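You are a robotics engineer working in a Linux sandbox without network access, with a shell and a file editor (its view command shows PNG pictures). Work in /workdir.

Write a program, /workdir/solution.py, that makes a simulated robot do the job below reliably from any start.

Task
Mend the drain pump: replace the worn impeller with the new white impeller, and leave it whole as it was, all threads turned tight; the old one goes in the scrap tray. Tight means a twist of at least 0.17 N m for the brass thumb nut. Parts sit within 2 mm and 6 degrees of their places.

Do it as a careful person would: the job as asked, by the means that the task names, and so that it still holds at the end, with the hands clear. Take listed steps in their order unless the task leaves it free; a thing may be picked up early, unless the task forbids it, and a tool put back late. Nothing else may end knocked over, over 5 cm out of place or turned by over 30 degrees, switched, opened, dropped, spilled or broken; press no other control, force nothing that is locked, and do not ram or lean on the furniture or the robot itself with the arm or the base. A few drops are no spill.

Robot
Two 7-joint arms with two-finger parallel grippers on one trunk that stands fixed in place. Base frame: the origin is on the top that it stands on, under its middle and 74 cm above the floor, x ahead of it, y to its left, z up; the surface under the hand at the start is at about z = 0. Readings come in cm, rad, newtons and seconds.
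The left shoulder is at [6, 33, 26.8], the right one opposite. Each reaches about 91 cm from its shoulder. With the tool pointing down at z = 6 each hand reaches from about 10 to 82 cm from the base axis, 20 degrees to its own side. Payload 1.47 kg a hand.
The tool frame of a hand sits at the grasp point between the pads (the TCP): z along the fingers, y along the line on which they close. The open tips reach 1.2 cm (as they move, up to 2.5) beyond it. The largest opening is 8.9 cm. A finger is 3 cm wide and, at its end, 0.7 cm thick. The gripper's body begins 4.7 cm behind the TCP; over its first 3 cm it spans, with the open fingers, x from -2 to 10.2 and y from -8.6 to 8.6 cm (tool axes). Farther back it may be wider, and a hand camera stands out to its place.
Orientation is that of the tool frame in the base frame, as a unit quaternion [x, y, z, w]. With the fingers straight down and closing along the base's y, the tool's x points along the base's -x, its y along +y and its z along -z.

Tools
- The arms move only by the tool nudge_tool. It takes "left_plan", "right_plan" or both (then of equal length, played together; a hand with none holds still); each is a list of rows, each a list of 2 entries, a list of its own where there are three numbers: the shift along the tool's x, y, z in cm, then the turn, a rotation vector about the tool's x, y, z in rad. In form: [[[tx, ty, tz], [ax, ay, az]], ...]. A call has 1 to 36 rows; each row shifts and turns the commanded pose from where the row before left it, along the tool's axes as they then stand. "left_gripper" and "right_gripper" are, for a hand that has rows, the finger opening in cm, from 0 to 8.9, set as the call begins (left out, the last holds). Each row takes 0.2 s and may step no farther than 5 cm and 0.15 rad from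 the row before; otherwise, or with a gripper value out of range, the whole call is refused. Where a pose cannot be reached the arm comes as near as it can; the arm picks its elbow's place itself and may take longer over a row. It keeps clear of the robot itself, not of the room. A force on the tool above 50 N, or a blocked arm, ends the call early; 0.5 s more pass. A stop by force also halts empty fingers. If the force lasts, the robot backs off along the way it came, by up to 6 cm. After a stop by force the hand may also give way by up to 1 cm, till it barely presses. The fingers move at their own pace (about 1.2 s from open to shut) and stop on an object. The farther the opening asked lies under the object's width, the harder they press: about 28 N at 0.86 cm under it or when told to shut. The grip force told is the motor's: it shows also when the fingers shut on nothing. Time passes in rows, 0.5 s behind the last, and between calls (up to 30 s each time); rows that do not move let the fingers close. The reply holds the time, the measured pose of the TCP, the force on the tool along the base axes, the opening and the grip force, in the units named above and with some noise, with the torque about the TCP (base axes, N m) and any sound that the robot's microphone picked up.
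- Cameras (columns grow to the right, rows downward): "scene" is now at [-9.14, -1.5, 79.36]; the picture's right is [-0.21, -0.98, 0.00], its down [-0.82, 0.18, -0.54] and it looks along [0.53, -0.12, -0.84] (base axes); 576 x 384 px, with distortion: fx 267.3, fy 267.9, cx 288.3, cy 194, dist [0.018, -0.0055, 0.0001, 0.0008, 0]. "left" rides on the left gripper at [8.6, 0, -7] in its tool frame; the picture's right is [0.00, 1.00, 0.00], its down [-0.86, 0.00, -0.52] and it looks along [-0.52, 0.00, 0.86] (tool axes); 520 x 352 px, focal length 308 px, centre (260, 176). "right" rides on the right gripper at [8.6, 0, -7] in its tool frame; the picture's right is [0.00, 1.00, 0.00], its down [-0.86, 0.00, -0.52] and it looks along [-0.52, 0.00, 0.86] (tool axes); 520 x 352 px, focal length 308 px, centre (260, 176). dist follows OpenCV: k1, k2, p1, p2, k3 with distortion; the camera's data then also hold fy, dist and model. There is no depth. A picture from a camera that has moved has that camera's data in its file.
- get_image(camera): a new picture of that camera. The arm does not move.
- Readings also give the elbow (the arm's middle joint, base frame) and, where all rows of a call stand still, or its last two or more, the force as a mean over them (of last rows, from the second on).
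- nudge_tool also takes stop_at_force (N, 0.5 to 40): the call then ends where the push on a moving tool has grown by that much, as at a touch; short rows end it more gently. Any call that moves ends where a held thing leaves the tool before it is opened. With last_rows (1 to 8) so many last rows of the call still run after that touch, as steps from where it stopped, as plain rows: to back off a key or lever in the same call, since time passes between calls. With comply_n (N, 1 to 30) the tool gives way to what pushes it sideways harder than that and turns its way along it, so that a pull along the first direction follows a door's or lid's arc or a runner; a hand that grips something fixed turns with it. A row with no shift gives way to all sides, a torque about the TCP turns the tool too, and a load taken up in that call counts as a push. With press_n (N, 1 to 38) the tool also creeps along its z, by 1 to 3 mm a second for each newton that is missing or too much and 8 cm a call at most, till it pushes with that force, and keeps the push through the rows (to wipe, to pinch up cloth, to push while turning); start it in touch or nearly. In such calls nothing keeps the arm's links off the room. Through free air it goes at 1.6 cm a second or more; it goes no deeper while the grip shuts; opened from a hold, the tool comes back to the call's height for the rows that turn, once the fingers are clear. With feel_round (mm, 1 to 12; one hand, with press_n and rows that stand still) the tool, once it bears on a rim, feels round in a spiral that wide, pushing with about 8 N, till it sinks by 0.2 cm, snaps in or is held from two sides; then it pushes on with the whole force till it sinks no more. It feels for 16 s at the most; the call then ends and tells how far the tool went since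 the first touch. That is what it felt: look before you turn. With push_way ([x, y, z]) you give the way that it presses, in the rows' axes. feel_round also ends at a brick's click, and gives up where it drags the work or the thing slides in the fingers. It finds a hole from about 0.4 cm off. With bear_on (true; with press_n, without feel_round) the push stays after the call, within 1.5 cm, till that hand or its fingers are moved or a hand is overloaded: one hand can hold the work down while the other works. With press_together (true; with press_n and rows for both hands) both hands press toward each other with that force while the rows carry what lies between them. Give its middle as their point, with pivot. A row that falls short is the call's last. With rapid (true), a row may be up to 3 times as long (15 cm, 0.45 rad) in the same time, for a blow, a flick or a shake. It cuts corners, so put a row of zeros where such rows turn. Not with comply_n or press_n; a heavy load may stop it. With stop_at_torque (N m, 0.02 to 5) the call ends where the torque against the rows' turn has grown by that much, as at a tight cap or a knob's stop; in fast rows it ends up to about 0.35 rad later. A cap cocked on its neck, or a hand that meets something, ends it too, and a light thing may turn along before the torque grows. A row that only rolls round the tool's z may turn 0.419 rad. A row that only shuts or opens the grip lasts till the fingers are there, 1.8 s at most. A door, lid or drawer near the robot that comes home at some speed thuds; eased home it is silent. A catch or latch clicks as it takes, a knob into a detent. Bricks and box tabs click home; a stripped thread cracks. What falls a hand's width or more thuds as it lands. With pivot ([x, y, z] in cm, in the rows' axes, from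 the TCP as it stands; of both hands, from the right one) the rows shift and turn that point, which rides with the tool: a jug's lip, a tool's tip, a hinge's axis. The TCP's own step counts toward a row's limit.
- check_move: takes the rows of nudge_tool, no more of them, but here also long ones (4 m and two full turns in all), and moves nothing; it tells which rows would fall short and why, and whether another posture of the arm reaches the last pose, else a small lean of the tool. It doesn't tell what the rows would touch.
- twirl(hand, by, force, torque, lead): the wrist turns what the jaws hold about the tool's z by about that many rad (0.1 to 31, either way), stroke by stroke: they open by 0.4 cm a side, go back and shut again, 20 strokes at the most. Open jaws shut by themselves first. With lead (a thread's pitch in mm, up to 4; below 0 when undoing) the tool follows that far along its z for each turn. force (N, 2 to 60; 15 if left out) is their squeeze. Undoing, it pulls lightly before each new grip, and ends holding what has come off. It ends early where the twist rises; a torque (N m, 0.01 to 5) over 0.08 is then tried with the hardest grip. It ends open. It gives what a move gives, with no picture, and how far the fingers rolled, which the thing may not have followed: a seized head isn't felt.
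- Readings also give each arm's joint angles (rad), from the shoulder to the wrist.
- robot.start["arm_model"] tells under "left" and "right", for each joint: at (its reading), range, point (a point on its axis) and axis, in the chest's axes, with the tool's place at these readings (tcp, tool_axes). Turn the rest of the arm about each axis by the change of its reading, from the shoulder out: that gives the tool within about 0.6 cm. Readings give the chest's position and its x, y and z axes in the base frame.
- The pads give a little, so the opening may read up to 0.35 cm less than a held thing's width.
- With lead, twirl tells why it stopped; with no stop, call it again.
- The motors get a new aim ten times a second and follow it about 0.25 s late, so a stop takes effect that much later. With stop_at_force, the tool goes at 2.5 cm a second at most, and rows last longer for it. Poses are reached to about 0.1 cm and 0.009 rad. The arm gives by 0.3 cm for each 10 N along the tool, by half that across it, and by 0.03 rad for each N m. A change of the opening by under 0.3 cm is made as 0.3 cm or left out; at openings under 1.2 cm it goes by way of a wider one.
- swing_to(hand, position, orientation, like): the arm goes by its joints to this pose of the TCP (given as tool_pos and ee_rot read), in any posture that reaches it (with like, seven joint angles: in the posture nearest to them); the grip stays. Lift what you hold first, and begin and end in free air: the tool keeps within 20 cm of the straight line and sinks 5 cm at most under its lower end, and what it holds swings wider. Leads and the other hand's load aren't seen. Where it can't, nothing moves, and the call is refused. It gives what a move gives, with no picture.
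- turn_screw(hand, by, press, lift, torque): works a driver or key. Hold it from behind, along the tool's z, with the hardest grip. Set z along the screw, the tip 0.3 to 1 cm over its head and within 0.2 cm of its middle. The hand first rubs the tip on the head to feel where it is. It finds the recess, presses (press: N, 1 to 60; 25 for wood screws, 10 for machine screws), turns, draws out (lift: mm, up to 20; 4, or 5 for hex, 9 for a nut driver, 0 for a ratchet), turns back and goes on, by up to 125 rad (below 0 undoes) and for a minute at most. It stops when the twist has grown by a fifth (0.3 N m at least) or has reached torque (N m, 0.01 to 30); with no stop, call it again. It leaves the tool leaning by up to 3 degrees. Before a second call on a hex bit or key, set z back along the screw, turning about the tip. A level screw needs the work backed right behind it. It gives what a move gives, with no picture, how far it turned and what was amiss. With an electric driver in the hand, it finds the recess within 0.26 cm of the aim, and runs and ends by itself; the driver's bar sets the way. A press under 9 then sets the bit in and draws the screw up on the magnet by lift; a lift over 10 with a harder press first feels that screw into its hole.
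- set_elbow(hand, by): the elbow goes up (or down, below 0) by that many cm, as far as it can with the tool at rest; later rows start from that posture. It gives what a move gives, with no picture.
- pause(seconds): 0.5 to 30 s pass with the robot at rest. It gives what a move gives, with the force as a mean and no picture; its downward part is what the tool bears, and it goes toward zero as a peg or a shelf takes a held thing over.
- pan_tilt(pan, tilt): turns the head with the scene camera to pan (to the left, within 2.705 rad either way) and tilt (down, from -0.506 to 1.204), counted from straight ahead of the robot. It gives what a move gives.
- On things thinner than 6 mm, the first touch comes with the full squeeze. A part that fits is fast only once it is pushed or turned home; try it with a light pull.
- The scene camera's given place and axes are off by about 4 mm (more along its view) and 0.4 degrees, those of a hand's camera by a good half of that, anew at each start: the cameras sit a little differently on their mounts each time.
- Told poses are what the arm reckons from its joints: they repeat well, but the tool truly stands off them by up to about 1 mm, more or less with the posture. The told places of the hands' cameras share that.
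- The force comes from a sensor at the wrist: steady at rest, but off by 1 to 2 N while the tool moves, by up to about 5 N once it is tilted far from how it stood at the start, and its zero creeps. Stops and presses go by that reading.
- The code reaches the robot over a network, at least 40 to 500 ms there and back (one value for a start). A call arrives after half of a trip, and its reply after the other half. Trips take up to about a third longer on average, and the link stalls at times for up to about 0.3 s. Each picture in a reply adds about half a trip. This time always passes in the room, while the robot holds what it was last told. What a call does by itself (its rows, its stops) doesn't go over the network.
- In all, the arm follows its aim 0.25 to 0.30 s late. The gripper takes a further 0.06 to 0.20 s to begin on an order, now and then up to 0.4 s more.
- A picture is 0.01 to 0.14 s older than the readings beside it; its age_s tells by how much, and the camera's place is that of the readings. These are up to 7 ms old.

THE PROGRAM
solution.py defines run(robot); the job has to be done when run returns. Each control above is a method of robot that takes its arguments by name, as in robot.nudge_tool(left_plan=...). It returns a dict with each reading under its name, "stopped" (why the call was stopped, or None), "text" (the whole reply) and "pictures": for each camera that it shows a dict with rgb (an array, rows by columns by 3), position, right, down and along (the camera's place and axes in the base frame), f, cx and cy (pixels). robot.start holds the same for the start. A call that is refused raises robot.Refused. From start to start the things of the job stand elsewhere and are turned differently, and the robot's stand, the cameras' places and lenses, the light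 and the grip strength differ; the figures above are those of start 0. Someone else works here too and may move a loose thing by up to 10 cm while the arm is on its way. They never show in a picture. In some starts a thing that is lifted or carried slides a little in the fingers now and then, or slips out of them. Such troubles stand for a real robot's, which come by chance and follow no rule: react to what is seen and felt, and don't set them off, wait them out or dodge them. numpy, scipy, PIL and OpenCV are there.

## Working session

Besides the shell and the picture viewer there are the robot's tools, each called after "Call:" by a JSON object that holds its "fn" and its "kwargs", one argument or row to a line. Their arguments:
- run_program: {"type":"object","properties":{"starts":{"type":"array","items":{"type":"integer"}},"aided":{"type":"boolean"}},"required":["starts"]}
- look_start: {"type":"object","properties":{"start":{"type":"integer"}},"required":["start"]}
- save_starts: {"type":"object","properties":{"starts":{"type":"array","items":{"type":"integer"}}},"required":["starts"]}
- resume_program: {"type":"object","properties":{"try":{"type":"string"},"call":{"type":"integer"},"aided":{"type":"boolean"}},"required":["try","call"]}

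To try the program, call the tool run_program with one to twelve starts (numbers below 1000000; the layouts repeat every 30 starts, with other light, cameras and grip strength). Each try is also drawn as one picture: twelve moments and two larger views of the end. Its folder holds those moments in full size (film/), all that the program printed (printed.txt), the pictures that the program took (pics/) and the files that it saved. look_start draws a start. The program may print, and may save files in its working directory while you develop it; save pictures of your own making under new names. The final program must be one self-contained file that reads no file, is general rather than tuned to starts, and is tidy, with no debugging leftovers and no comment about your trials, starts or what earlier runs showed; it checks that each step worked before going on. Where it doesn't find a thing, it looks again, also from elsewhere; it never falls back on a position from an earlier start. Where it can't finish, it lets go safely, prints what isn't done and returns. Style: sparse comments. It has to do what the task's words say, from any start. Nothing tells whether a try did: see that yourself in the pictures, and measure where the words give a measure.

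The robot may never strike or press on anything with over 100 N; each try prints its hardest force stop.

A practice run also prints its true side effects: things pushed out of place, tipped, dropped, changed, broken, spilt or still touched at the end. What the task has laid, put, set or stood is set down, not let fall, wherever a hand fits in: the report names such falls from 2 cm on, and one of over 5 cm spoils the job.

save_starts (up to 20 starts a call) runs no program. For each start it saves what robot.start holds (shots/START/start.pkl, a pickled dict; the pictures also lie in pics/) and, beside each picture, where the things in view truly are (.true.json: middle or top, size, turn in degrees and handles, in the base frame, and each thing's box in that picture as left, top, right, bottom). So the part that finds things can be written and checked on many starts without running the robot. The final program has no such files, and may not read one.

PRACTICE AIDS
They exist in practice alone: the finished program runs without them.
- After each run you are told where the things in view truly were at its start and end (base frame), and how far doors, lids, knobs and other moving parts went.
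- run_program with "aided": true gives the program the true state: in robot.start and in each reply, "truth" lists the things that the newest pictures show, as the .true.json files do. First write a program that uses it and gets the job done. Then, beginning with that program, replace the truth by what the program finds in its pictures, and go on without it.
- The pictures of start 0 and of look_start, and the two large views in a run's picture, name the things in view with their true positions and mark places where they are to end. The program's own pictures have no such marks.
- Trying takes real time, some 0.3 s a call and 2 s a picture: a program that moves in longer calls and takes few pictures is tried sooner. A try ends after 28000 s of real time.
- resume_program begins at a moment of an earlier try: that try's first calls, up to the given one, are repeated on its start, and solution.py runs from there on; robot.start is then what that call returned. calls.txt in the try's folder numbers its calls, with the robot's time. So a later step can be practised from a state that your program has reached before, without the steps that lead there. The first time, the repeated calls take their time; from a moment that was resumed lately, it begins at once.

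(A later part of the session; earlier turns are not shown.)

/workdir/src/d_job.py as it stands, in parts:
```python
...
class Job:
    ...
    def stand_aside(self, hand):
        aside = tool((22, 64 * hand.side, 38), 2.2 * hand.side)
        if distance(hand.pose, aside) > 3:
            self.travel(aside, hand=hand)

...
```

```bash
cd /workdir && cat src/d_job.py; cat src/z_debug.py
```

```text
# The job

LEVEL = np.array([0.5, 0.5, 0.02, 0.002, 0.002, 0.15])
CLOSE = np.array([0.2, 0.2, 0.2, 0.04, 0.04, 0.1])
GOOD_FIT = 0.38


class Job:
    def __init__(self, robot):
        self.robot = robot
        self.hands = [Hand(robot, 'left'), Hand(robot, 'right')]
        self.hand = self.table = None
        self.nuts = [Part(f'{side} thumb nut', NUT, 'brass', (0, y, 12.8), 2.5, 2.8, 0)
                     for side, y in zip(('first', 'second'), STUDS)]
        self.lid = Part('lid', LID, 'blue', Z * 11.4, 3.05, 4.3, np.pi)
        self.housing = Part('housing', HOUSING, 'pale', Z * PLATE_TOP, 4.4, 6.0, TURN)
        self.worn = Part('worn impeller', IMPELLER, 'brown', Z * PLATE_TOP, 4.2, 2.62, np.pi / 2)
        self.new = Part('white impeller', IMPELLER, 'pale', Z * PLATE_TOP, 4.2, 2.62, np.pi / 2, seated=False)
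        self.parts = [*self.nuts, self.lid, self.housing, self.worn, self.new]
        self.plate, self.motor = Thing('pump', PLATE), Thing('motor', MOTOR)
        self.tray, self.leaflet = Thing('scrap tray', TRAY), Thing('leaflet', LEAFLET)
        self.columns = [Thing('robot', COLUMN, pose((x, y, 0))) for x, y in [(-2, 0), *(h.base for h in self.hands)]]
        self.things = [*self.parts, self.plate, self.motor, self.tray, self.leaflet, *self.columns]

    def steps(self):
        steps = [('find the pump and the white impeller', self.survey)]
        for part in (*self.nuts, self.lid, self.housing):
            steps.append((f'take off the {part.name}', lambda part=part: self.transfer(part, self.park)))
        steps.append(('put the worn impeller in the scrap tray', lambda: self.transfer(self.worn, self.scrap)))
        for part in (self.new, self.housing, self.lid, *self.nuts):
            steps.append((f'fit the {part.name}', lambda part=part: self.transfer(part, self.fit)))
        return steps

    # What is where

    def items(self, *leaving):
        held = [hand.load for hand in self.hands]
        return [(t.shape, t.pose) for t in self.things if t.pose is not None and t not in (*leaving, *held)]

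    def pump_parts(self):
        return [self.plate, self.motor, *(part for part in self.parts if part.seated)]

    def place_pump(self, T):
        self.plate.pose = self.motor.pose = T
        for part in self.parts:
            if part.seated:
                part.pose = T @ part.seat

    def pump_outlines(self, views):
        """The pump as it is now assembled, in the form that adjust takes."""
        shown = [t for t in self.pump_parts() if t is not self.motor and not (t is self.worn and self.housing.seated)]
        return [(view, t.shape, t.pose, [(o.shape, o.pose) for o in shown if o is not t])
                for view in views for t in shown]

    # Moving about

    def travel(self, T, opening=None, hand=None):
        hand = hand or self.hand
        hand.glide(hand.route(T, Room(self.items(), 3.0, 1.5), 6.0, opening), opening)

    def hover(self, T, opening=None):
        """Go to T, or as much above it as there is room."""
        gap = Room(self.items(), 2.0, 1.0).clearance(move(T, self.hand.bulk(opening)))
        self.travel(raised(T, max(0, -gap)), opening)

    def stand_aside(self, hand):
        aside = tool((22, 64 * hand.side, 38), 2.2 * hand.side)
        if distance(hand.pose, aside) > 3:
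            self.travel(aside, hand=hand)

    def use(self, hand):
        if hand is not self.hand:
            if self.hand:
                self.stand_aside(self.hand)
            self.hand = hand
        if hand.pump is None:
            self.calibrate()
        self.place_pump(hand.pump)

    def hands_for(self, *poses):
        """Both hands, the one first that reaches all the poses more easily."""
        def effort(hand):
            radii = np.array([hand.polar(T)[0] for T in poses])
            return max(0, 25 - radii.min(), radii.max() - 66) * 10 + (hand is not self.hand) * 20 + abs(radii[0] - 45)
        return sorted(self.hands, key=effort)

    def ranked(self, grips, opening, leaving, hand=None):
        """Of the tool poses, those that leave the gripper room, each with its cost."""
        hand = hand or self.hand
        rooms = [Room(self.items(*leaving), around, around / 2) for around in (0.5, 1.5, 3.0)]
        points, out = gripper(opening), []
        for T in grips:
            free = [room.clearance(move(T, points)) > -0.05 for room in rooms]
            if free[0] and hand.strain(T) <= 1:
                out.append((3 * hand.strain(T) ** 2 + 2 * (not free[1]) + (not free[2])
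                            + 0.15 * abs(hand.roll(T) - hand.roll(hand.aim)), T))
        return sorted(out, key=lambda entry: entry[0])

    # Finding things

    def overview(self, pan=0.0, tilt_down=1.0):
        for hand in self.hands:
            self.stand_aside(hand)
        self.robot.pan_tilt(pan=pan, tilt=tilt_down)
        return View(self.robot.get_image(camera='scene')['pictures']['scene'])

    def survey(self):
        for pan, tilt_down in ((0.0, 1.0), (0.35, 0.9), (-0.35, 0.9), (0.0, 1.2)):
            view = self.table = self.overview(pan, tilt_down)
            everywhere = np.ones(view.size, bool)
            lids = match_blobs(view, LID, view.mask('blue'), everywhere, [self.lid.seat], np.arange(8) * np.pi / 8, 0.35)
            for _, T in lids:
                if norm(T[:2, 3]) < 70 and self.find_pump(view, T @ inv(self.lid.seat)):
                    self.approach(self.new)
                    return
        raise Stuck('the pump was not found')

    def find_pump(self, view, T):
        """Take T as a guess at the pump's pose, note what stands around it, and check it from close by."""
        self.place_pump(T)
        top = np.zeros(view.size, np.uint8)
        for wood in blobs(view.mask('wood'))[:1]:
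            cv2.fillConvexPoly(top, cv2.convexHull(cv2.findNonZero(wood.astype(np.uint8))), 1)
        free = ~grown(top == 0, 2) & view.unhidden([(t.shape, t.pose) for t in self.pump_parts()])
        boards = match_blobs(view, LEAFLET, ~view.mask('wood'), free, [pose()], np.arange(-3, 4) * 0.2, 0.7)
        self.leaflet.pose = next((A for _, A in boards if A[0, 3] > 30), None)
        for thing in (self.tray, self.new):
            thing.pose = next(iter(self.sightings(view, thing)), None)
        try:
            self.use(self.hands_for(T)[0])
        except Mishap:
            return False
        return True

    def calibrate(self):
        """Fit the pump's pose and the camera's place on the hand to views from four sides."""
        hand, views = self.hand, []
        over = self.plate.pose[:3, 3] + Z * (23.0 if self.lid.seated else 21.0)
        rolls = np.array([0.6, 2.1, 3.6, 5.1])
        for roll in rolls if hand.roll(hand.aim) < np.pi else rolls[::-1]:
            self.hover(tool(over, hand.polar(pose(over))[1] + hand.side * roll), 7.0)
            views.append(hand.look())
        guesses, mount, fits = [self.plate.pose], hand.mount, []
        if not any(other.pump is not None for other in self.hands):
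            lids = [match_blobs(view, LID, view.mask('blue'), view.unhidden(), [self.lid.seat],
                                np.arange(8) * np.pi / 8, 0.35)[:1] for view in views]
            guesses = [T @ inv(self.lid.seat) @ upright(0 * Z, yaw)
                       for _, T in sorted(sum(lids, []), key=lambda f: -f[0])[:2] for yaw in (0, np.pi)]

        def scene(x, guess):
            self.place_pump(nudged(guess, x[:3], Z * x[3]))
            for view in views:
                view.camera = view.tool @ mount @ pose(x[4:7], rot(x[7:]))
            return self.pump_outlines(views)

        for guess in guesses:
            spread = [1, 1, 0.05, 0.1, 0.3, 0.3, 0.3, 0.008, 0.008, 0.008]
            x, score = adjust(lambda x: scene(x, guess), spread, (18, 8, 4, 3, 2, 1.5, 1.5))
            outlet = [view.share('pale', shape, T, others) for view, shape, T, others in scene(x, guess)
                      if shape is HOUSING]
            fits.append((score + 0.25 * sum(outlet), score, x, guess))
        _, score, x, guess = max(fits, key=lambda fit: fit[0], default=(0, 0, None, None))
        if score < 0.45:
            raise Mishap('the pump was not seen where it was expected')
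        scene(x, guess)
        hand.pump, hand.mount = self.plate.pose, mount @ pose(x[4:7], rot(x[7:]))

    def sightings(self, view, thing):
        """Poses on the table in which the thing may be showing in that view."""
        colour, period = ('red', np.pi) if thing is self.tray else (thing.colour, thing.period)
        free = view.unhidden(self.items(thing, *self.columns))
        yaws = np.arange(0, period + 0.01, np.pi / 8)
        found = match_blobs(view, thing.shape, view.mask(colour), free, [pose()], yaws, 0.62)
        return [T for _, T in found if 0 < T[0, 3] < 78 and abs(T[1, 3]) < 60]

    def recognise(self, view, part):
        """The part's exact pose in a close view, or None."""
        others, fits = self.items(part, *self.columns), []
        guesses = [part.pose] if part.seated else self.sightings(view, part)[:4]
        for guess in guesses:
            T, score = refine([view], part.shape, guess, LEVEL, others)
            if score > GOOD_FIT and view.share(part.colour, part.shape, T) > 0.5:
                fits.append((score, T))
        if not fits:
            return None
        T = max(fits, key=lambda fit: fit[0])[1]
        if part.pose is not None and part.period < TURN:
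            turn = rotvec(T[:3, :3].T @ part.pose[:3, :3])[2]
            T = T @ upright(0 * Z, turn - wrap(turn, part.period) if part.period else turn)
        return T

    def guesses(self, thing):
        """Poses worth a close look: the last known one, then what ever wider views show."""
        last = thing.pose
        if last is not None:
            yield last
        centre = self.plate.pose if last is None else last
        for places in ([centre[:2, 3]], [(25, 25), (50, 25), (50, -25), (25, -25)]):
            for x, y in places:
                for roll in (0.9, 2.2, 3.5, 4.8):
                    spot = pose((x, y, 30))
                    self.use(self.hands_for(spot)[0])
                    radius, bearing = self.hand.polar(spot)
                    p = self.hand.base + np.clip(radius, 28, 62) * np.array([np.cos(bearing), np.sin(bearing)])
                    self.hover(tool([*p, 30], bearing + self.hand.side * roll), 7.0)
                    yield from self.sightings(self.hand.look(), thing)[:1]
            yield from self.sightings(self.overview(), thing)[:3]

    def choose_grip(self, part, T):
        """Switch to a hand that can grip the part at T and bring it to the pump; return the tool's pose."""
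        goals = [self.plate.pose] + [self.tray.pose] * (part is self.worn and self.tray.pose is not None)
        for hand in self.hands_for(T, *goals):
            options = []
            grips = part.grips(T)
            if part.seated and part.shape is IMPELLER:
                grips = self.clear_of_studs(grips)
            for cost, grip in self.ranked(grips, part.opening, self.pump_parts() if part.seated else [part], hand):
                seats = self.seatings(part, inv(grip) @ T, hand)
                crosswise = part in (self.lid, self.housing) and abs(grip[:3, 1] @ T[:3, 1]) < 0.5
                options.append((cost + 2 * crosswise + (seats[0][0] if seats else 20), grip))
            for _, grip in sorted(options, key=lambda option: option[0]):
                self.use(hand)
                if hand.can_follow(hand.route(grip, Room(self.items(), 3.0, 1.5), 6.0, part.opening)):
                    return grip
        return None

    def clear_of_studs(self, grips):
        return [T for T in grips if abs(T[:3, 1] @ self.plate.pose[:3, 1]) < 0.5]

    def seatings(self, part, held, hand):
        """The tool poses that put the held part on its seat, with their costs."""
        turns = {NUT: 16, IMPELLER: 4}.get(part.shape, 1)
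        seat = self.plate.pose @ part.seat
        options = [seat @ upright(0 * Z, TURN * k / turns) @ inv(held) for k in range(turns)]
        if part.shape is IMPELLER:
            options = self.clear_of_studs(options)
        return self.ranked(options, part.opening, self.pump_parts(), hand)

    def approach(self, part):
        """Find the part and hover over it; return the tool's pose for gripping it."""
        for guess in self.guesses(part):
            for _ in range(3):
                grip = self.choose_grip(part, guess)
                if grip is None:
                    break
                self.hover(raised(grip, 6.0), part.opening)
                T = self.recognise(self.hand.look(), part)
                if T is None:
                    break
                part.pose = T
                shift, turn = difference(guess, T)
                if norm(shift) < 1.0 and (norm(turn) < 0.2 or part.shape is NUT):
                    return min(part.grips(T), key=lambda A: norm(difference(A, grip)[1]))
                guess = T
            if part.seated:
                raise Mishap(f'the {part.name} cannot be made out on its seat')
        raise Stuck(f'the {part.name} was not found within reach')

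    # Handling parts

    def transfer(self, part, put):
        for _ in range(6):
            try:
                if self.hand.load is not part:
                    self.fetch(part)
                put(part)
                return
            except Mishap as mishap:
                print(f'Trying again: {mishap}.')
                self.back_off(part)
        raise Stuck(f'the {part.name} kept failing')

    def back_off(self, part):
        hand = self.hand
        if not hand.load:
            hand.grip(max(part.opening, hand.width))
        hand.touch(raised(hand.aim, 8.0), 15, 1.0)

    def fetch(self, part):
        grip = self.approach(part)
        hand = self.hand
        hand.go(raised(grip, 3.0))
        if hand.touch(grip, 6):
            raise Mishap(f'the fingers met something on the way down to the {part.name}')
        T = self.recognise(hand.look(), part)
        if T is None or distance(T, part.pose) > 0.3:
            raise Mishap(f'the {part.name} has moved')
        part.pose = T
        if part.seated and part.shape is NUT:
            self.unscrew(part, grip)
        else:
            hand.grip(0)
        if abs(hand.width - part.width) > 0.4:
            raise Mishap(f'the fingers missed the {part.name}')
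        hand.load, hand.held = part, inv(hand.pose) @ part.pose
        hand.held[1, 3] = 0
        if part.seated:
            rise = (SHAFT_TOP if part.shape is IMPELLER else STUD_TOP) + 1.5 - part.pose[2, 3]
            if hand.touch(raised(hand.aim, rise), 40, 0.3):
                hand.release()
                raise Mishap(f'the {part.name} does not come off')
            part.seated = False
        else:
            hand.go(raised(hand.aim, 4.0), 1.0)

    def unscrew(self, nut, grip):
        hand = self.hand
        rise = 0.0
        for _ in range(7):
            before = hand.pose[2, 3]
            stopped = hand.call('twirl', hand=hand.name, by=-31, force=25, lead=-1)
            rise += hand.pose[2, 3] - before
            if 'come off' in stopped:
                nut.pose = raised(nut.pose, rise)
                return
            hand.grip(nut.opening)
            hand.go(tool([*grip[:2, 3], hand.pose[2, 3]], yaw_and_lean(hand.pose)[0]))
        raise Mishap(f'the {nut.name} does not come off its thread')

    def check_hold(self):
        """Measure how the load lies in the fingers, in case it has slid; return the view."""
        hand, part = self.hand, self.hand.load
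        view = hand.look()
        last = hand.pose @ hand.held
        axes = hand.pose[:3, :3]
        x, y, z = axes.T
        spin = 0.2 if part.period else 0.001
        blob, free = view.mask(part.colour), view.unhidden()
        blob &= free & grown(view.silhouette((part.shape, last)), 35)
        steps = [(0.3 * x, 0 * Z), (0.3 * z, 0 * Z), (0 * Z, 0.1 * y), (0 * Z, spin / 2 * z)]
        guess = climb(lambda T: view.overlap(part.shape, T, blob, free), last, steps)[1]
        T, score = refine([view], part.shape, last, [0.05, 0.03, 0.01, 0.003, 0.005, spin / 10], axes=axes)
        for start in (last, guess):
            other, merit = refine([view], part.shape, start, [0.4, 0.04, 0.4, 0.01, 0.2, spin], axes=axes)
            if merit > score + 0.04:
                T, score = other, merit
        if score < GOOD_FIT * 0.8:
            raise Mishap(f'the {part.name} cannot be made out in the fingers')
        hand.held = inv(hand.pose) @ T
        return view

    def free_spots(self, part):
        """Poses on bare table near the pump where the held part can be stood, the handiest first."""
        hand = self.hand
        pump = self.plate.pose[:2, 3]
        yaw = rotvec((hand.pose @ hand.held)[:3, :3])[2]
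        spots = [upright((x, y, 0), yaw + turn) for x in np.arange(12, 60, 2.0) for y in np.arange(-44, 46, 2.0)
                 for turn in np.arange(4) * np.pi / 2 if np.hypot(*(pump - (x, y))) < 36]
        spots = [(norm(T[:2, 3] - pump) + 2 * abs(hand.roll(T @ inv(hand.held)) - hand.roll(hand.aim)), T)
                 for T in spots if hand.strain(T @ inv(hand.held)) < 0.3]
        wood, bulk = self.table.mask('wood'), hand.bulk(part.opening)
        outline = part.shape.corners * [1, 1, 0]
        for spacing in (5.0, 3.0):
            around, apart = Room(self.items(), spacing * 0.6, 1.0), Room(self.items(), spacing, 1.0)
            for _, T in sorted(spots, key=lambda spot: spot[0]):
                uv = self.table.project(move(T, outline))
                if (apart.clearance(move(T, outline)) >= 0 and self.table.inside(uv).all()
                        and wood[tuple(uv.round().astype(int).T[::-1])].all()
                        and around.clearance(move(T @ inv(hand.held), bulk)) > -0.2):
                    yield T

    def park(self, part):
        hand, refused = self.hand, []
        self.check_hold()
        for T in self.free_spots(part):
            if any(distance(T, other) < 7 for other in refused):
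                continue
            self.travel(raised(T @ inv(hand.held), 7.0))
            view = self.check_hold()
            room = Shape([slab(*(2 * abs(part.shape.corners[:, :2]).max(0) + 3), 0, 0.1)])
            hiding = [(part.shape, hand.pose @ hand.held), *self.items(*self.columns)]
            if view.share('wood', room, T, hiding) > 0.9:
                return self.set_down(part, T)
            refused.append(T)
        raise Stuck(f'there is no room to put the {part.name} down')

    def set_down(self, part, T):
        hand = self.hand
        hand.go(raised(T @ inv(hand.held), 1.2))
        self.check_hold()
        touched = hand.touch(raised(T @ inv(hand.held), -0.7), 4, 0.2)
        if not touched or abs((hand.pose @ hand.held)[2, 3] - T[2, 3]) > 0.5:
            raise Mishap(f'the {part.name} did not meet the surface where it should')
        hand.release()
        hand.go(raised(hand.aim, 6.0), 1.0)
        others = self.items(part, self.tray, *self.columns)
        T, score = refine([hand.look()], part.shape, upright([*part.pose[:2, 3], T[2, 3]], rotvec(part.pose[:3, :3])[2]), LEVEL, others)
        if score < GOOD_FIT * 0.8:
            raise Mishap(f'the {part.name} does not stand where it was put')
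        part.pose = T

    def scrap(self, part):
        hand = self.hand
        self.check_hold()
        for guess in self.guesses(self.tray):
            for _ in range(3):
                self.tray.pose = guess
                floors = [raised(guess, TRAY_FLOOR) @ upright(0 * Z, TURN * k / 8) for k in range(8)]
                options = self.ranked([T @ inv(hand.held) for T in floors], part.opening, [self.tray])
                if not options:
                    raise Mishap('the tray is out of reach')
                self.hover(raised(options[0][1], 10.0))
                view = self.check_hold()
                view.screens.append((part.shape, hand.pose @ hand.held))
                seen = self.sightings(view, self.tray)
                if not seen:
                    break
                if distance(seen[0], guess) < 1.0:
                    return self.set_down(part, nudged(options[0][1], difference(guess, seen[0])[0]) @ hand.held)
                guess = seen[0]
        raise Stuck('the scrap tray was not found')

    def fit(self, part):
        hand = self.hand
        self.check_hold()
        options = self.seatings(part, hand.held, hand)
        if not options:
            self.park(part)
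            raise Mishap(f'the {part.name} has to be gripped anew')
        seat = options[0][1] @ hand.held
        entry = (SHAFT_TOP if part.shape is IMPELLER else STUD_TOP) - seat[2, 3]
        started = {NUT: 0.8, IMPELLER: 1.25}.get(part.shape, 0.15)
        self.travel(raised(seat @ inv(hand.held), entry + 2.0))
        for offset in (0 * X, 0 * X, X, -X, Y, -Y):
            self.check_hold()
            hand.go(raised(nudged(seat, 0.1 * offset) @ inv(hand.held), entry + 0.5), 1.0)
            hand.touch(raised(nudged(seat, 0.1 * offset) @ inv(hand.held), -0.4), 8, 0.25)
            if (hand.pose @ hand.held)[2, 3] - seat[2, 3] < started:
                break
            hand.touch(raised(hand.aim, seat[2, 3] + entry + 1.5 - (hand.pose @ hand.held)[2, 3]), 30)
        else:
            raise Mishap(f'the {part.name} does not go on')
        if part.shape is IMPELLER:
            hand.touch(raised(hand.aim, -1.5), 20, 0.2)
        hand.release()
        part.seated = True
        if part.shape is NUT:
            self.tighten(part)
        elif part.shape is IMPELLER:
            self.push_home(part)
        hand.touch(raised(hand.aim, 6.0), 15, 1.0)
        self.check_seat(part, seat)

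    def push_home(self, part):
        hand = self.hand
        top = part.seat[2, 3] + part.shape.height + fingertip(0)
        over = tool([*self.plate.pose[:2, 3], top], yaw_and_lean(hand.aim)[0])
        hand.touch(raised(hand.aim, 5.0), 15, 1.0)
        hand.go(raised(over, 2.0), opening=0)
        hand.grip(0)
        hand.touch(raised(over, -0.5), 6, 0.2)
        hand.press(38, 3.0)
        hand.go(raised(hand.aim, 3.0), 1.0)
        hand.grip(part.opening)

    def tighten(self, nut):
        hand = self.hand
        seat = self.plate.pose @ nut.seat

        def centre(z):
            hand.grip(nut.opening)
            hand.go(tool([*seat[:2, 3], z], yaw_and_lean(hand.pose)[0]), 1.0)

        centre(nut.pose[2, 3] + nut.reach)
        for _ in range(6):
            stopped = hand.call('twirl', hand=hand.name, by=31, force=15, lead=1, torque=0.3)
            centre(max(hand.pose[2, 3], seat[2, 3] + nut.reach - 0.05))
            if 'twist' in stopped or 'torque' in stopped:
                break
        for _ in range(5):
            bearing = hand.polar(seat)[1]
            start = tool(seat[:3, 3] + Z * nut.reach, bearing + hand.side * np.pi + 0.5)
            hand.glide(hand.route(start, Room([], 0, 0), 0))
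            hand.grip(0)
            if abs(hand.width - nut.width) > 0.4:
                raise Mishap(f'the {nut.name} is not on its stud')
            turn = [nudged(hand.aim, 0 * Z, -Z * angle) for angle in np.arange(0.03, 1.0, 0.03)]
            stopped = hand.follow(turn, stop_at_torque=0.27)
            hand.grip(nut.opening)
            if 'torque' in stopped:
                return
        raise Mishap(f'the {nut.name} does not get tight')

    def check_seat(self, part, seat):
        hand = self.hand
        part.pose = seat
        T, score = refine([hand.look()], part.shape, seat, CLOSE, self.items(part, self.motor, *self.columns))
        shift, turn = difference(seat, T)
        if score < GOOD_FIT or norm(shift) > 0.2:
            raise Mishap(f'the {part.name} is not on its seat')

    def withdraw(self):
        hand = self.hand
        if hand:
            if hand.load:
                self.park(hand.load)
            self.stand_aside(hand)


def run(robot):
    job = Job(robot)
    steps = job.steps()
    try:
        while steps:
            steps[0][1]()
            steps.pop(0)
    except (Stuck, Mishap, robot.Refused) as trouble:
        print(f'Stopped: {trouble}. Not done: {"; ".join(name for name, _ in steps)}.')
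    try:
        job.withdraw()
    except (Stuck, Mishap, robot.Refused) as trouble:
        print(f'The arm could not withdraw: {trouble}.')


# ---- development tracing ----
import time as _time, pickle as _pickle, traceback as _tb
_S = dict(n=0, truth={}, t=0, job=None)
def _f(a, d=2): return np.round(np.asarray(a, float), d).tolist()
def _pose(T):
    if T is None: return None
    return f'{_f(T[:3,3])} yaw {np.degrees(np.arctan2(T[1,0],T[0,0])):.1f} tilt {np.degrees(tilt(T)):.1f}'
class _Robot:
    def __init__(self, r): self.r = r; self.start = r.start; self.Refused = r.Refused
    def __getattr__(self, name):
        def f(**kw):
            rep = getattr(self.r, name)(**kw); _S['n'] += 1
            if 'truth' in rep: _S['truth'] = rep['truth']
            h = kw.get('hand') or ('left' if 'left_plan' in kw else 'right' if 'right_plan' in kw else None)
            o = {k: v for k, v in kw.items() if 'plan' not in k and k != 'hand'}
            if name == 'check_move':
                if not rep['text'].startswith('every'): print(f"#{_S['n']} check_move {h}", rep['text'][:300].replace('\n', ' | '))
            elif h:
                T = pose(rep[h + '_tool_pos'], Rotation.from_quat(rep[h + '_ee_rot']).as_matrix()); y, l = yaw_and_lean(T)
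                std = ('time_s', 'left_', 'right_', 'chest', 'head', 'left j', 'right j')
                extra = ' | '.join(x for x in rep['text'].split('\n') if x and not x.startswith(std))
                print(f"#{_S['n']} {name[:5]} {h[0]} n{len(kw.get(h + '_plan', []))} {o or ''} t{rep['time_s']:.0f} p{rep[h + '_tool_pos']} y{y:.2f} l{_f(l[:2])} F{rep[h + '_force']} w{rep[h + '_gripper_width']} g{rep[h + '_grasp_force']} j7 {rep[h + '_joint angles'][6]} {extra[:400]}")
            else: print(f"#{_S['n']} {name} {o}")
            return rep
        return f
_NAMES = {'thumb': 'nut', 'lid': 'lid', 'housing': 'housing', 'worn': 'worn', 'white': 'white', 'tray': 'tray'}
def _true(name):
    key = next((v for k, v in _NAMES.items() if k in name), '?')
    return [(t['centre'], t.get('yaw'), t.get('tilt'), t.get('foot_top_z')) for t in _S['truth'] if key in t['name'] and 'centre' in t]
_refine = refine
def refine(views, shape, T, spread, others=(), **k):
    A, s = _refine(views, shape, T, spread, others, **k)
    print(f'     refine {s:.2f} {_pose(A)} moved {_f(difference(T, A)[0])}')
    return A, s
_adjust = adjust
def adjust(scene, spread, *a):
    x, s = _adjust(scene, spread, *a)
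    if len(x) > 6: print('     adjust %.2f' % s, _f(x, 3))
    return x, s
def _trace(name):
    g = getattr(Job, name)
    def f(self, *a, **k):
        _S['job'] = self
        part = next((p for p in a if isinstance(p, Thing)), None)
        if name not in ('check_hold', 'recognise', 'sightings'): print(f'== {name} {part.name if part else ""}')
        try: r = g(self, *a, **k)
        except Mishap as e:
            if not getattr(e, 'shown', 0): print(f'!! {name}: {e}', _true(part.name) if part else ''); e.shown = 1
            raise
        if name == 'check_hold':
            h = self.hand; print('   held', _f(h.held[:3, 3]), _f(rotvec(DOWN @ h.held[:3, :3]), 3), _pose(h.pose @ h.held), _true(h.load.name))
        if name == 'recognise': print('   recognised', part.name, _pose(r), _true(part.name))
        if name == 'sightings': print('   sightings', part.name, [_pose(T) for T in r[:3]])
        if name in ('set_down', 'check_seat'): print('   now', _pose(part.pose), _true(part.name))
        return r
    setattr(Job, name, f)
for _n in 'survey calibrate sightings recognise approach fetch unscrew check_hold park set_down scrap fit push_home tighten check_seat withdraw'.split(): _trace(_n)
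_look = Hand.look; _V = []
def _l(self):
    v = _look(self); j = _S['job']
    _V.append(dict(n=_S['n'], hand=self.name, tool=v.tool, camera=v.camera, width=self.width, load=self.load and self.load.name, held=self.held, things={t.name: t.pose for t in j.things}, truth=_S['truth']))
    return v
Hand.look = _l
_run = run
def run(robot):
    import io, contextlib
    buf = io.StringIO(); t0 = _time.process_time()
    try:
        with contextlib.redirect_stdout(buf): _run(_Robot(robot))
    except Exception:
        buf.write(_tb.format_exc()); print(_tb.format_exc()[-900:])
    text = buf.getvalue(); open('trace.txt', 'w').write(text); _pickle.dump(_V, open('views.pkl', 'wb'))
    for l in text.split('\n'):
        if l.startswith(('Trying', 'Stopped', 'The arm')): print(l[:200])
    print('cpu %.0f' % (_time.process_time() - t0))
```

```bash
cd /workdir && ls runs/ | tail -30; ls runs/022_start2 runs/022_start2/film; cat dev/off.py dev/mont.py; grep -n "!!\|^==\|blocked\|leant" runs/022_start2/trace.txt | cut -c1-400 | head -40
```

```text
015_start1
016_start1
017_start2
018_start2
019_start0
019_start11
019_start15
019_start18
019_start2
019_start22
019_start27
019_start3
019_start4
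019_start5
019_start7
019_start9
020_start1
021_start1
022_start0
022_start1
022_start15
022_start18
022_start2
022_start22
022_start27
022_start3
022_start4
022_start5
022_start7
022_start9
runs/022_start2:
calls.txt
film
film.png
pics
printed.txt
solution.py
trace.txt
views.pkl

runs/022_start2/film:
00_0s.png
01_6s.png
02_12s.png
03_21s.png
04_26s.png
05_43s.png
06_50s.png
07_63s.png
08_69s.png
09_76s.png
10_96s.png
11_96s.png
import sys,json,re,glob
exec(''.join(open(f'/workdir/src/{n}.py').read() for n in ('a_geometry','b_vision','c_hand','d_job')))
_a = np.array([-0.5173, 0, 0.8558]); MOUNT = pose((8.58, 0, -7.055), np.c_[Y, np.cross(_a, Y), _a])
def load(path, width=None):
    p=json.load(open(path+'.json')); p['rgb']=cv2.imread(path+'.png')[...,::-1]; v=View(p); v.rgb=p['rgb']
    if width is not None: v.tool=v.camera@inv(MOUNT); v.screens=[(fingers(width),v.tool)]
    return v
def draw(view, items, box=None, sc=2):
    im = cv2.resize(np.ascontiguousarray(view.rgb), None, fx=sc, fy=sc, interpolation=cv2.INTER_CUBIC); U=[np.zeros((0,2))]
    for k, (s, T) in enumerate(items):
        P, uv, n = view.outline(s, T, [it for j, it in enumerate(items) if j != k]); U.append(uv)
        for u in uv: cv2.circle(im, tuple(np.round((u + 0.5) * sc - 0.5).astype(int)), 1, (0, 255, 0), -1)
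    U=np.vstack(U)
    if box and len(U): im = cv2.getRectSubPix(im, box, tuple(map(float, (U.min(0) + U.max(0)) / 2 * sc)))
    return im
def save(path, ims, cols):
    h = max(i.shape[0] for i in ims); w = max(i.shape[1] for i in ims)
    M = np.zeros((h * ((len(ims) + cols - 1) // cols), w * cols, 3), np.uint8)
    for k, i in enumerate(ims): M[k // cols * h:][:i.shape[0], k % cols * w:][:, :i.shape[1]] = i
    cv2.imwrite(path, M[..., ::-1])
def ps(T): return f'{np.round(T[:3,3],2)} yaw {np.degrees(np.arctan2(T[1,0],T[0,0])):.1f} tilt {np.degrees(tilt(T)):.1f}'
import sys
from PIL import Image, ImageDraw
out=sys.argv[1]; cols=int(sys.argv[2]); sc=float(sys.argv[3]); fs=sys.argv[4:]
ims=[Image.open(f).convert('RGB') for f in fs]
w=int(max(i.width for i in ims)*sc); h=int(max(i.height for i in ims)*sc)
M=Image.new('RGB',(w*cols,h*((len(ims)+cols-1)//cols)))
for k,(i,f) in enumerate(zip(ims,fs)):
    i=i.resize((int(i.width*sc),int(i.height*sc)),Image.LANCZOS)
    ImageDraw.Draw(i).text((3,3),'/'.join(f.split('/')[-3::2]),fill=(0,255,0))
    M.paste(i,((k%cols)*w,(k//cols)*h))
M.save(out)
1:== survey 
8:== calibrate 
22:== approach white impeller
40:== calibrate 
54:!! approach: the right arm did not get to its goal [([22.6, 33.6, 1.2], 84.0, 0, [0.0, 2.3])]
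56:== withdraw 
57:#38 nudge r n36  t96 p[52.88, -24.51, 40.3] y-0.98 l[-0.01, 0.0] F[0.4, 0.0, 0.3] w6.99 g0.1 j7 -1.99 the right wrist leant on something, up to 37 N | stops so far: 1 | stopped in row 25 (right hand): the arm was blocked; the commanded pose is now the measured one
58:!! withdraw: the right arm did not get to its goal 
```

```bash
cd /workdir && head -40 runs/022_start4/trace.txt | cut -c1-420; echo; cat runs/022_start4/printed.txt | tail
```

```text
== survey 
#1 nudge l n21  t5 p[21.98, 64.04, 37.94] y2.20 l[-0.0, 0.0] F[0.0, -0.2, 0.0] w8.88 g0.0 j7 -1.463 
#2 nudge r n23  t10 p[21.99, -64.04, 38.01] y4.09 l[0.0, 0.0] F[-0.1, -0.2, 0.0] w8.88 g0.2 j7 -1.585 
#3 pan_tilt {'pan': 0.0, 'tilt': 1.0}
#4 get_image {'camera': 'scene'}
   sightings scrap tray ['[33.8, -26.01, 0.0] yaw 66.6 tilt 0.0', '[33.77, -25.8, 0.0] yaw 147.2 tilt 0.0']
   sightings white impeller ['[30.22, 17.04, 0.0] yaw 22.5 tilt 0.0', '[30.29, 17.07, 0.0] yaw 67.5 tilt 0.0']
== calibrate 
#5 nudge r n34 {'right_gripper': 7.0} t20 p[31.6, 4.63, 22.71] y0.37 l[0.0, 0.0] F[0.2, -0.2, -0.1] w7.0 g0.0 j7 -2.532 
#6 get_image {'camera': 'right'}
#7 nudge r n14 {'right_gripper': 7.0} t24 p[31.19, 4.58, 22.95] y-1.12 l[0.0, 0.0] F[0.3, -0.4, 0.1] w7.0 g0.1 j7 -1.038 
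#8 get_image {'camera': 'right'}
#9 nudge r n14 {'right_gripper': 7.0} t28 p[31.25, 4.6, 22.97] y3.67 l[-0.0, -0.0] F[0.2, 0.0, 0.0] w7.0 g0.0 j7 0.454 
#10 get_image {'camera': 'right'}
#11 nudge r n14 {'right_gripper': 7.0} t31 p[31.22, 4.56, 22.93] y2.17 l[0.0, -0.0] F[0.1, -0.3, 0.0] w7.0 g0.0 j7 1.957 
#12 get_image {'camera': 'right'}
     adjust 0.69 [0.172, -0.157, 0.003, -0.0, -0.066, 0.092, 0.235, -0.002, -0.003, -0.002]
     adjust 0.65 [0.171, -0.158, 0.003, -0.0, -0.072, 0.093, 0.242, -0.002, -0.002, -0.002]
     adjust 0.69 [-0.029, -0.099, 0.003, 0.015, -0.066, 0.092, 0.235, -0.002, -0.003, -0.002]
     adjust 0.65 [-0.029, -0.1, 0.003, 0.015, -0.072, 0.093, 0.242, -0.002, -0.002, -0.002]
== approach white impeller
#13 nudge r n36 {'right_gripper': 7.0} t41 p[30.22, 17.03, 30.13] y0.22 l[0.0, 0.0] F[0.2, -0.1, 0.2] w7.0 g0.1 j7 -2.194 
#14 get_image {'camera': 'right'}
   sightings white impeller ['[30.74, 17.54, 0.0] yaw 36.4 tilt 0.0', '[30.74, 17.58, 0.0] yaw 39.7 tilt 0.0']
#15 nudge r n12 {'right_gripper': 7.0} t45 p[30.24, 17.0, 30.11] y-1.08 l[0.0, 0.0] F[0.0, -0.1, 0.3] w7.0 g0.0 j7 -0.916 
#16 get_image {'camera': 'right'}
   sightings white impeller ['[30.67, 17.57, 0.0] yaw 36.4 tilt 0.0', '[30.66, 17.54, 0.0] yaw -3.4 tilt 0.0', '[3.28, 0.4, 0.0] yaw 38.1 tilt 0.0']
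#17 nudge r n12 {'right_gripper': 7.0} t48 p[30.24, 17.04, 30.16] y3.90 l[0.0, 0.0] F[0.4, -0.3, 0.1] w7.0 g0.0 j7 0.354 
#18 get_image {'camera': 'right'}
   sightings white impeller ['[30.63, 17.58, 0.0] yaw 39.7 tilt 0.0', '[30.61, 17.58, 0.0] yaw 36.4 tilt 0.0']
#19 nudge r n12 {'right_gripper': 7.0} t52 p[30.2, 17.0, 30.11] y2.60 l[0.0, 0.0] F[0.1, 0.0, 0.2] w7.0 g0.0 j7 1.637 
#20 get_image {'camera': 'right'}
   sightings white impeller ['[30.65, 17.64, 0.0] yaw 37.3 tilt 0.0', '[30.66, 17.63, 0.0] yaw 70.9 tilt 0.0']
#21 nudge r n36  t60 p[34.72, -58.42, 36.71] y3.83 l[0.0, 0.0] F[-0.2, -0.2, 0.2] w7.0 g0.1 j7 -1.023 
#22 nudge r n8  t62 p[22.02, -63.96, 38.04] y4.08 l[-0.0, 0.0] F[0.5, 0.0, 0.1] w7.0 g0.1 j7 -1.405 
#23 pan_tilt {'pan': 0.0, 'tilt': 1.0}
#24 get_image {'camera': 'scene'}
   sightings white impeller ['[30.2, 17.11, -0.0] yaw 32.8 tilt 0.0', '[30.26, 17.09, 0.0] yaw 64.9 tilt 0.0']
#25 nudge r n36 {'right_gripper': 7.0} t70 p[52.32, -35.35, 41.98] y-1.06 l[-0.0, -0.0] F[0.0, -0.3, 0.3] w7.0 g0.0 j7 -2.121 the right wrist leant on something, up to 29 N | stops so far: 1 | stopped in row 26 (right hand): the arm was blocked (hand on something outside); the commanded pose is now the measured one
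!! approach: the right arm did not get to its goal [([30.7, 17.6, 1.2], 127.0, 0, [0.0, 2.3])]

Stopped: the right arm did not get to its goal. Not done: find the pump and the white impeller; take off the first thumb nut; take off the second thumb nut; take off the lid; take off the housing; put
cpu 2
```

```bash
cd /workdir && python3 dev/mont.py v/a.png 2 1.0 runs/022_start2/film/10_96s.png runs/022_start4/film/11*.png runs/022_start4/pics/*scene.png 2>&1; ls runs/022_start4/pics runs/022_start4/film; python3 -c "
from PIL import Image; print(Image.open('/workdir/v/a.png').size)"
```

```text
runs/022_start4/film:
00_0s.png
01_10s.png
02_12s.png
03_20s.png
04_28s.png
05_41s.png
06_41s.png
07_48s.png
08_60s.png
09_64s.png
10_70s.png
11_74s.png

runs/022_start4/pics:
000_left.json
000_left.png
000_right.json
000_right.png
000_scene.json
000_scene.png
005_scene.json
005_scene.png
008_right.json
008_right.png
010_right.json
010_right.png
013_right.json
013_right.png
015_right.json
015_right.png
018_right.json
018_right.png
020_right.json
020_right.png
023_right.json
023_right.png
025_right.json
025_right.png
030_scene.json
030_scene.png
(1280, 1200)
```

View /workdir/v/a.png

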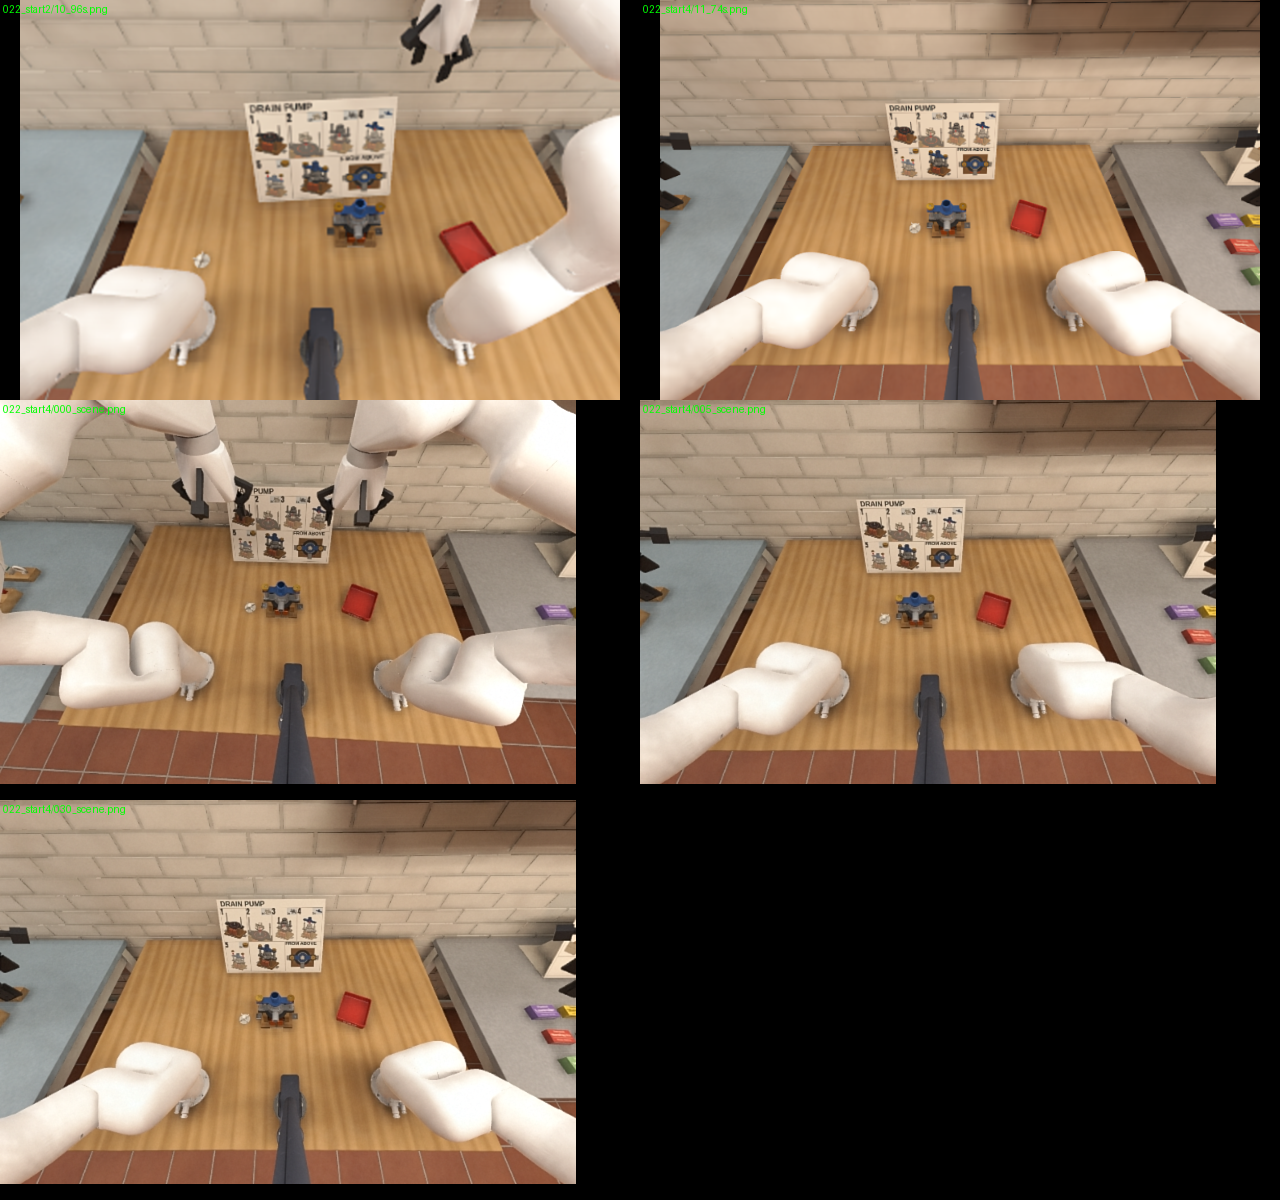

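```bash
cd /workdir && cat build.sh && cp solution.py dev/sol_022.py && cat src/a_geometry.py src/b_vision.py src/c_hand.py src/d_job.py > solution.py && cat >> solution.py <<'EOF'

def run(robot):
    job = Job(robot)
    import pickle
    pickle.dump(robot.start['arm_model'], open('arm.pkl','wb'))
    for h in job.hands: job.stand_aside(h)
    for pan, t in ((0,0.3),(-0.7,0.3),(0.7,0.3)):
        robot.pan_tilt(pan=pan, tilt=t); robot.get_image(camera='scene')
EOF
```

```text
#!/bin/sh
cd /workdir; cat src/a_geometry.py src/b_vision.py src/c_hand.py src/d_job.py > solution.py
[ "$1" = clean ] || cat src/z_debug.py >> solution.py
python -m py_compile solution.py && wc -l solution.py
```

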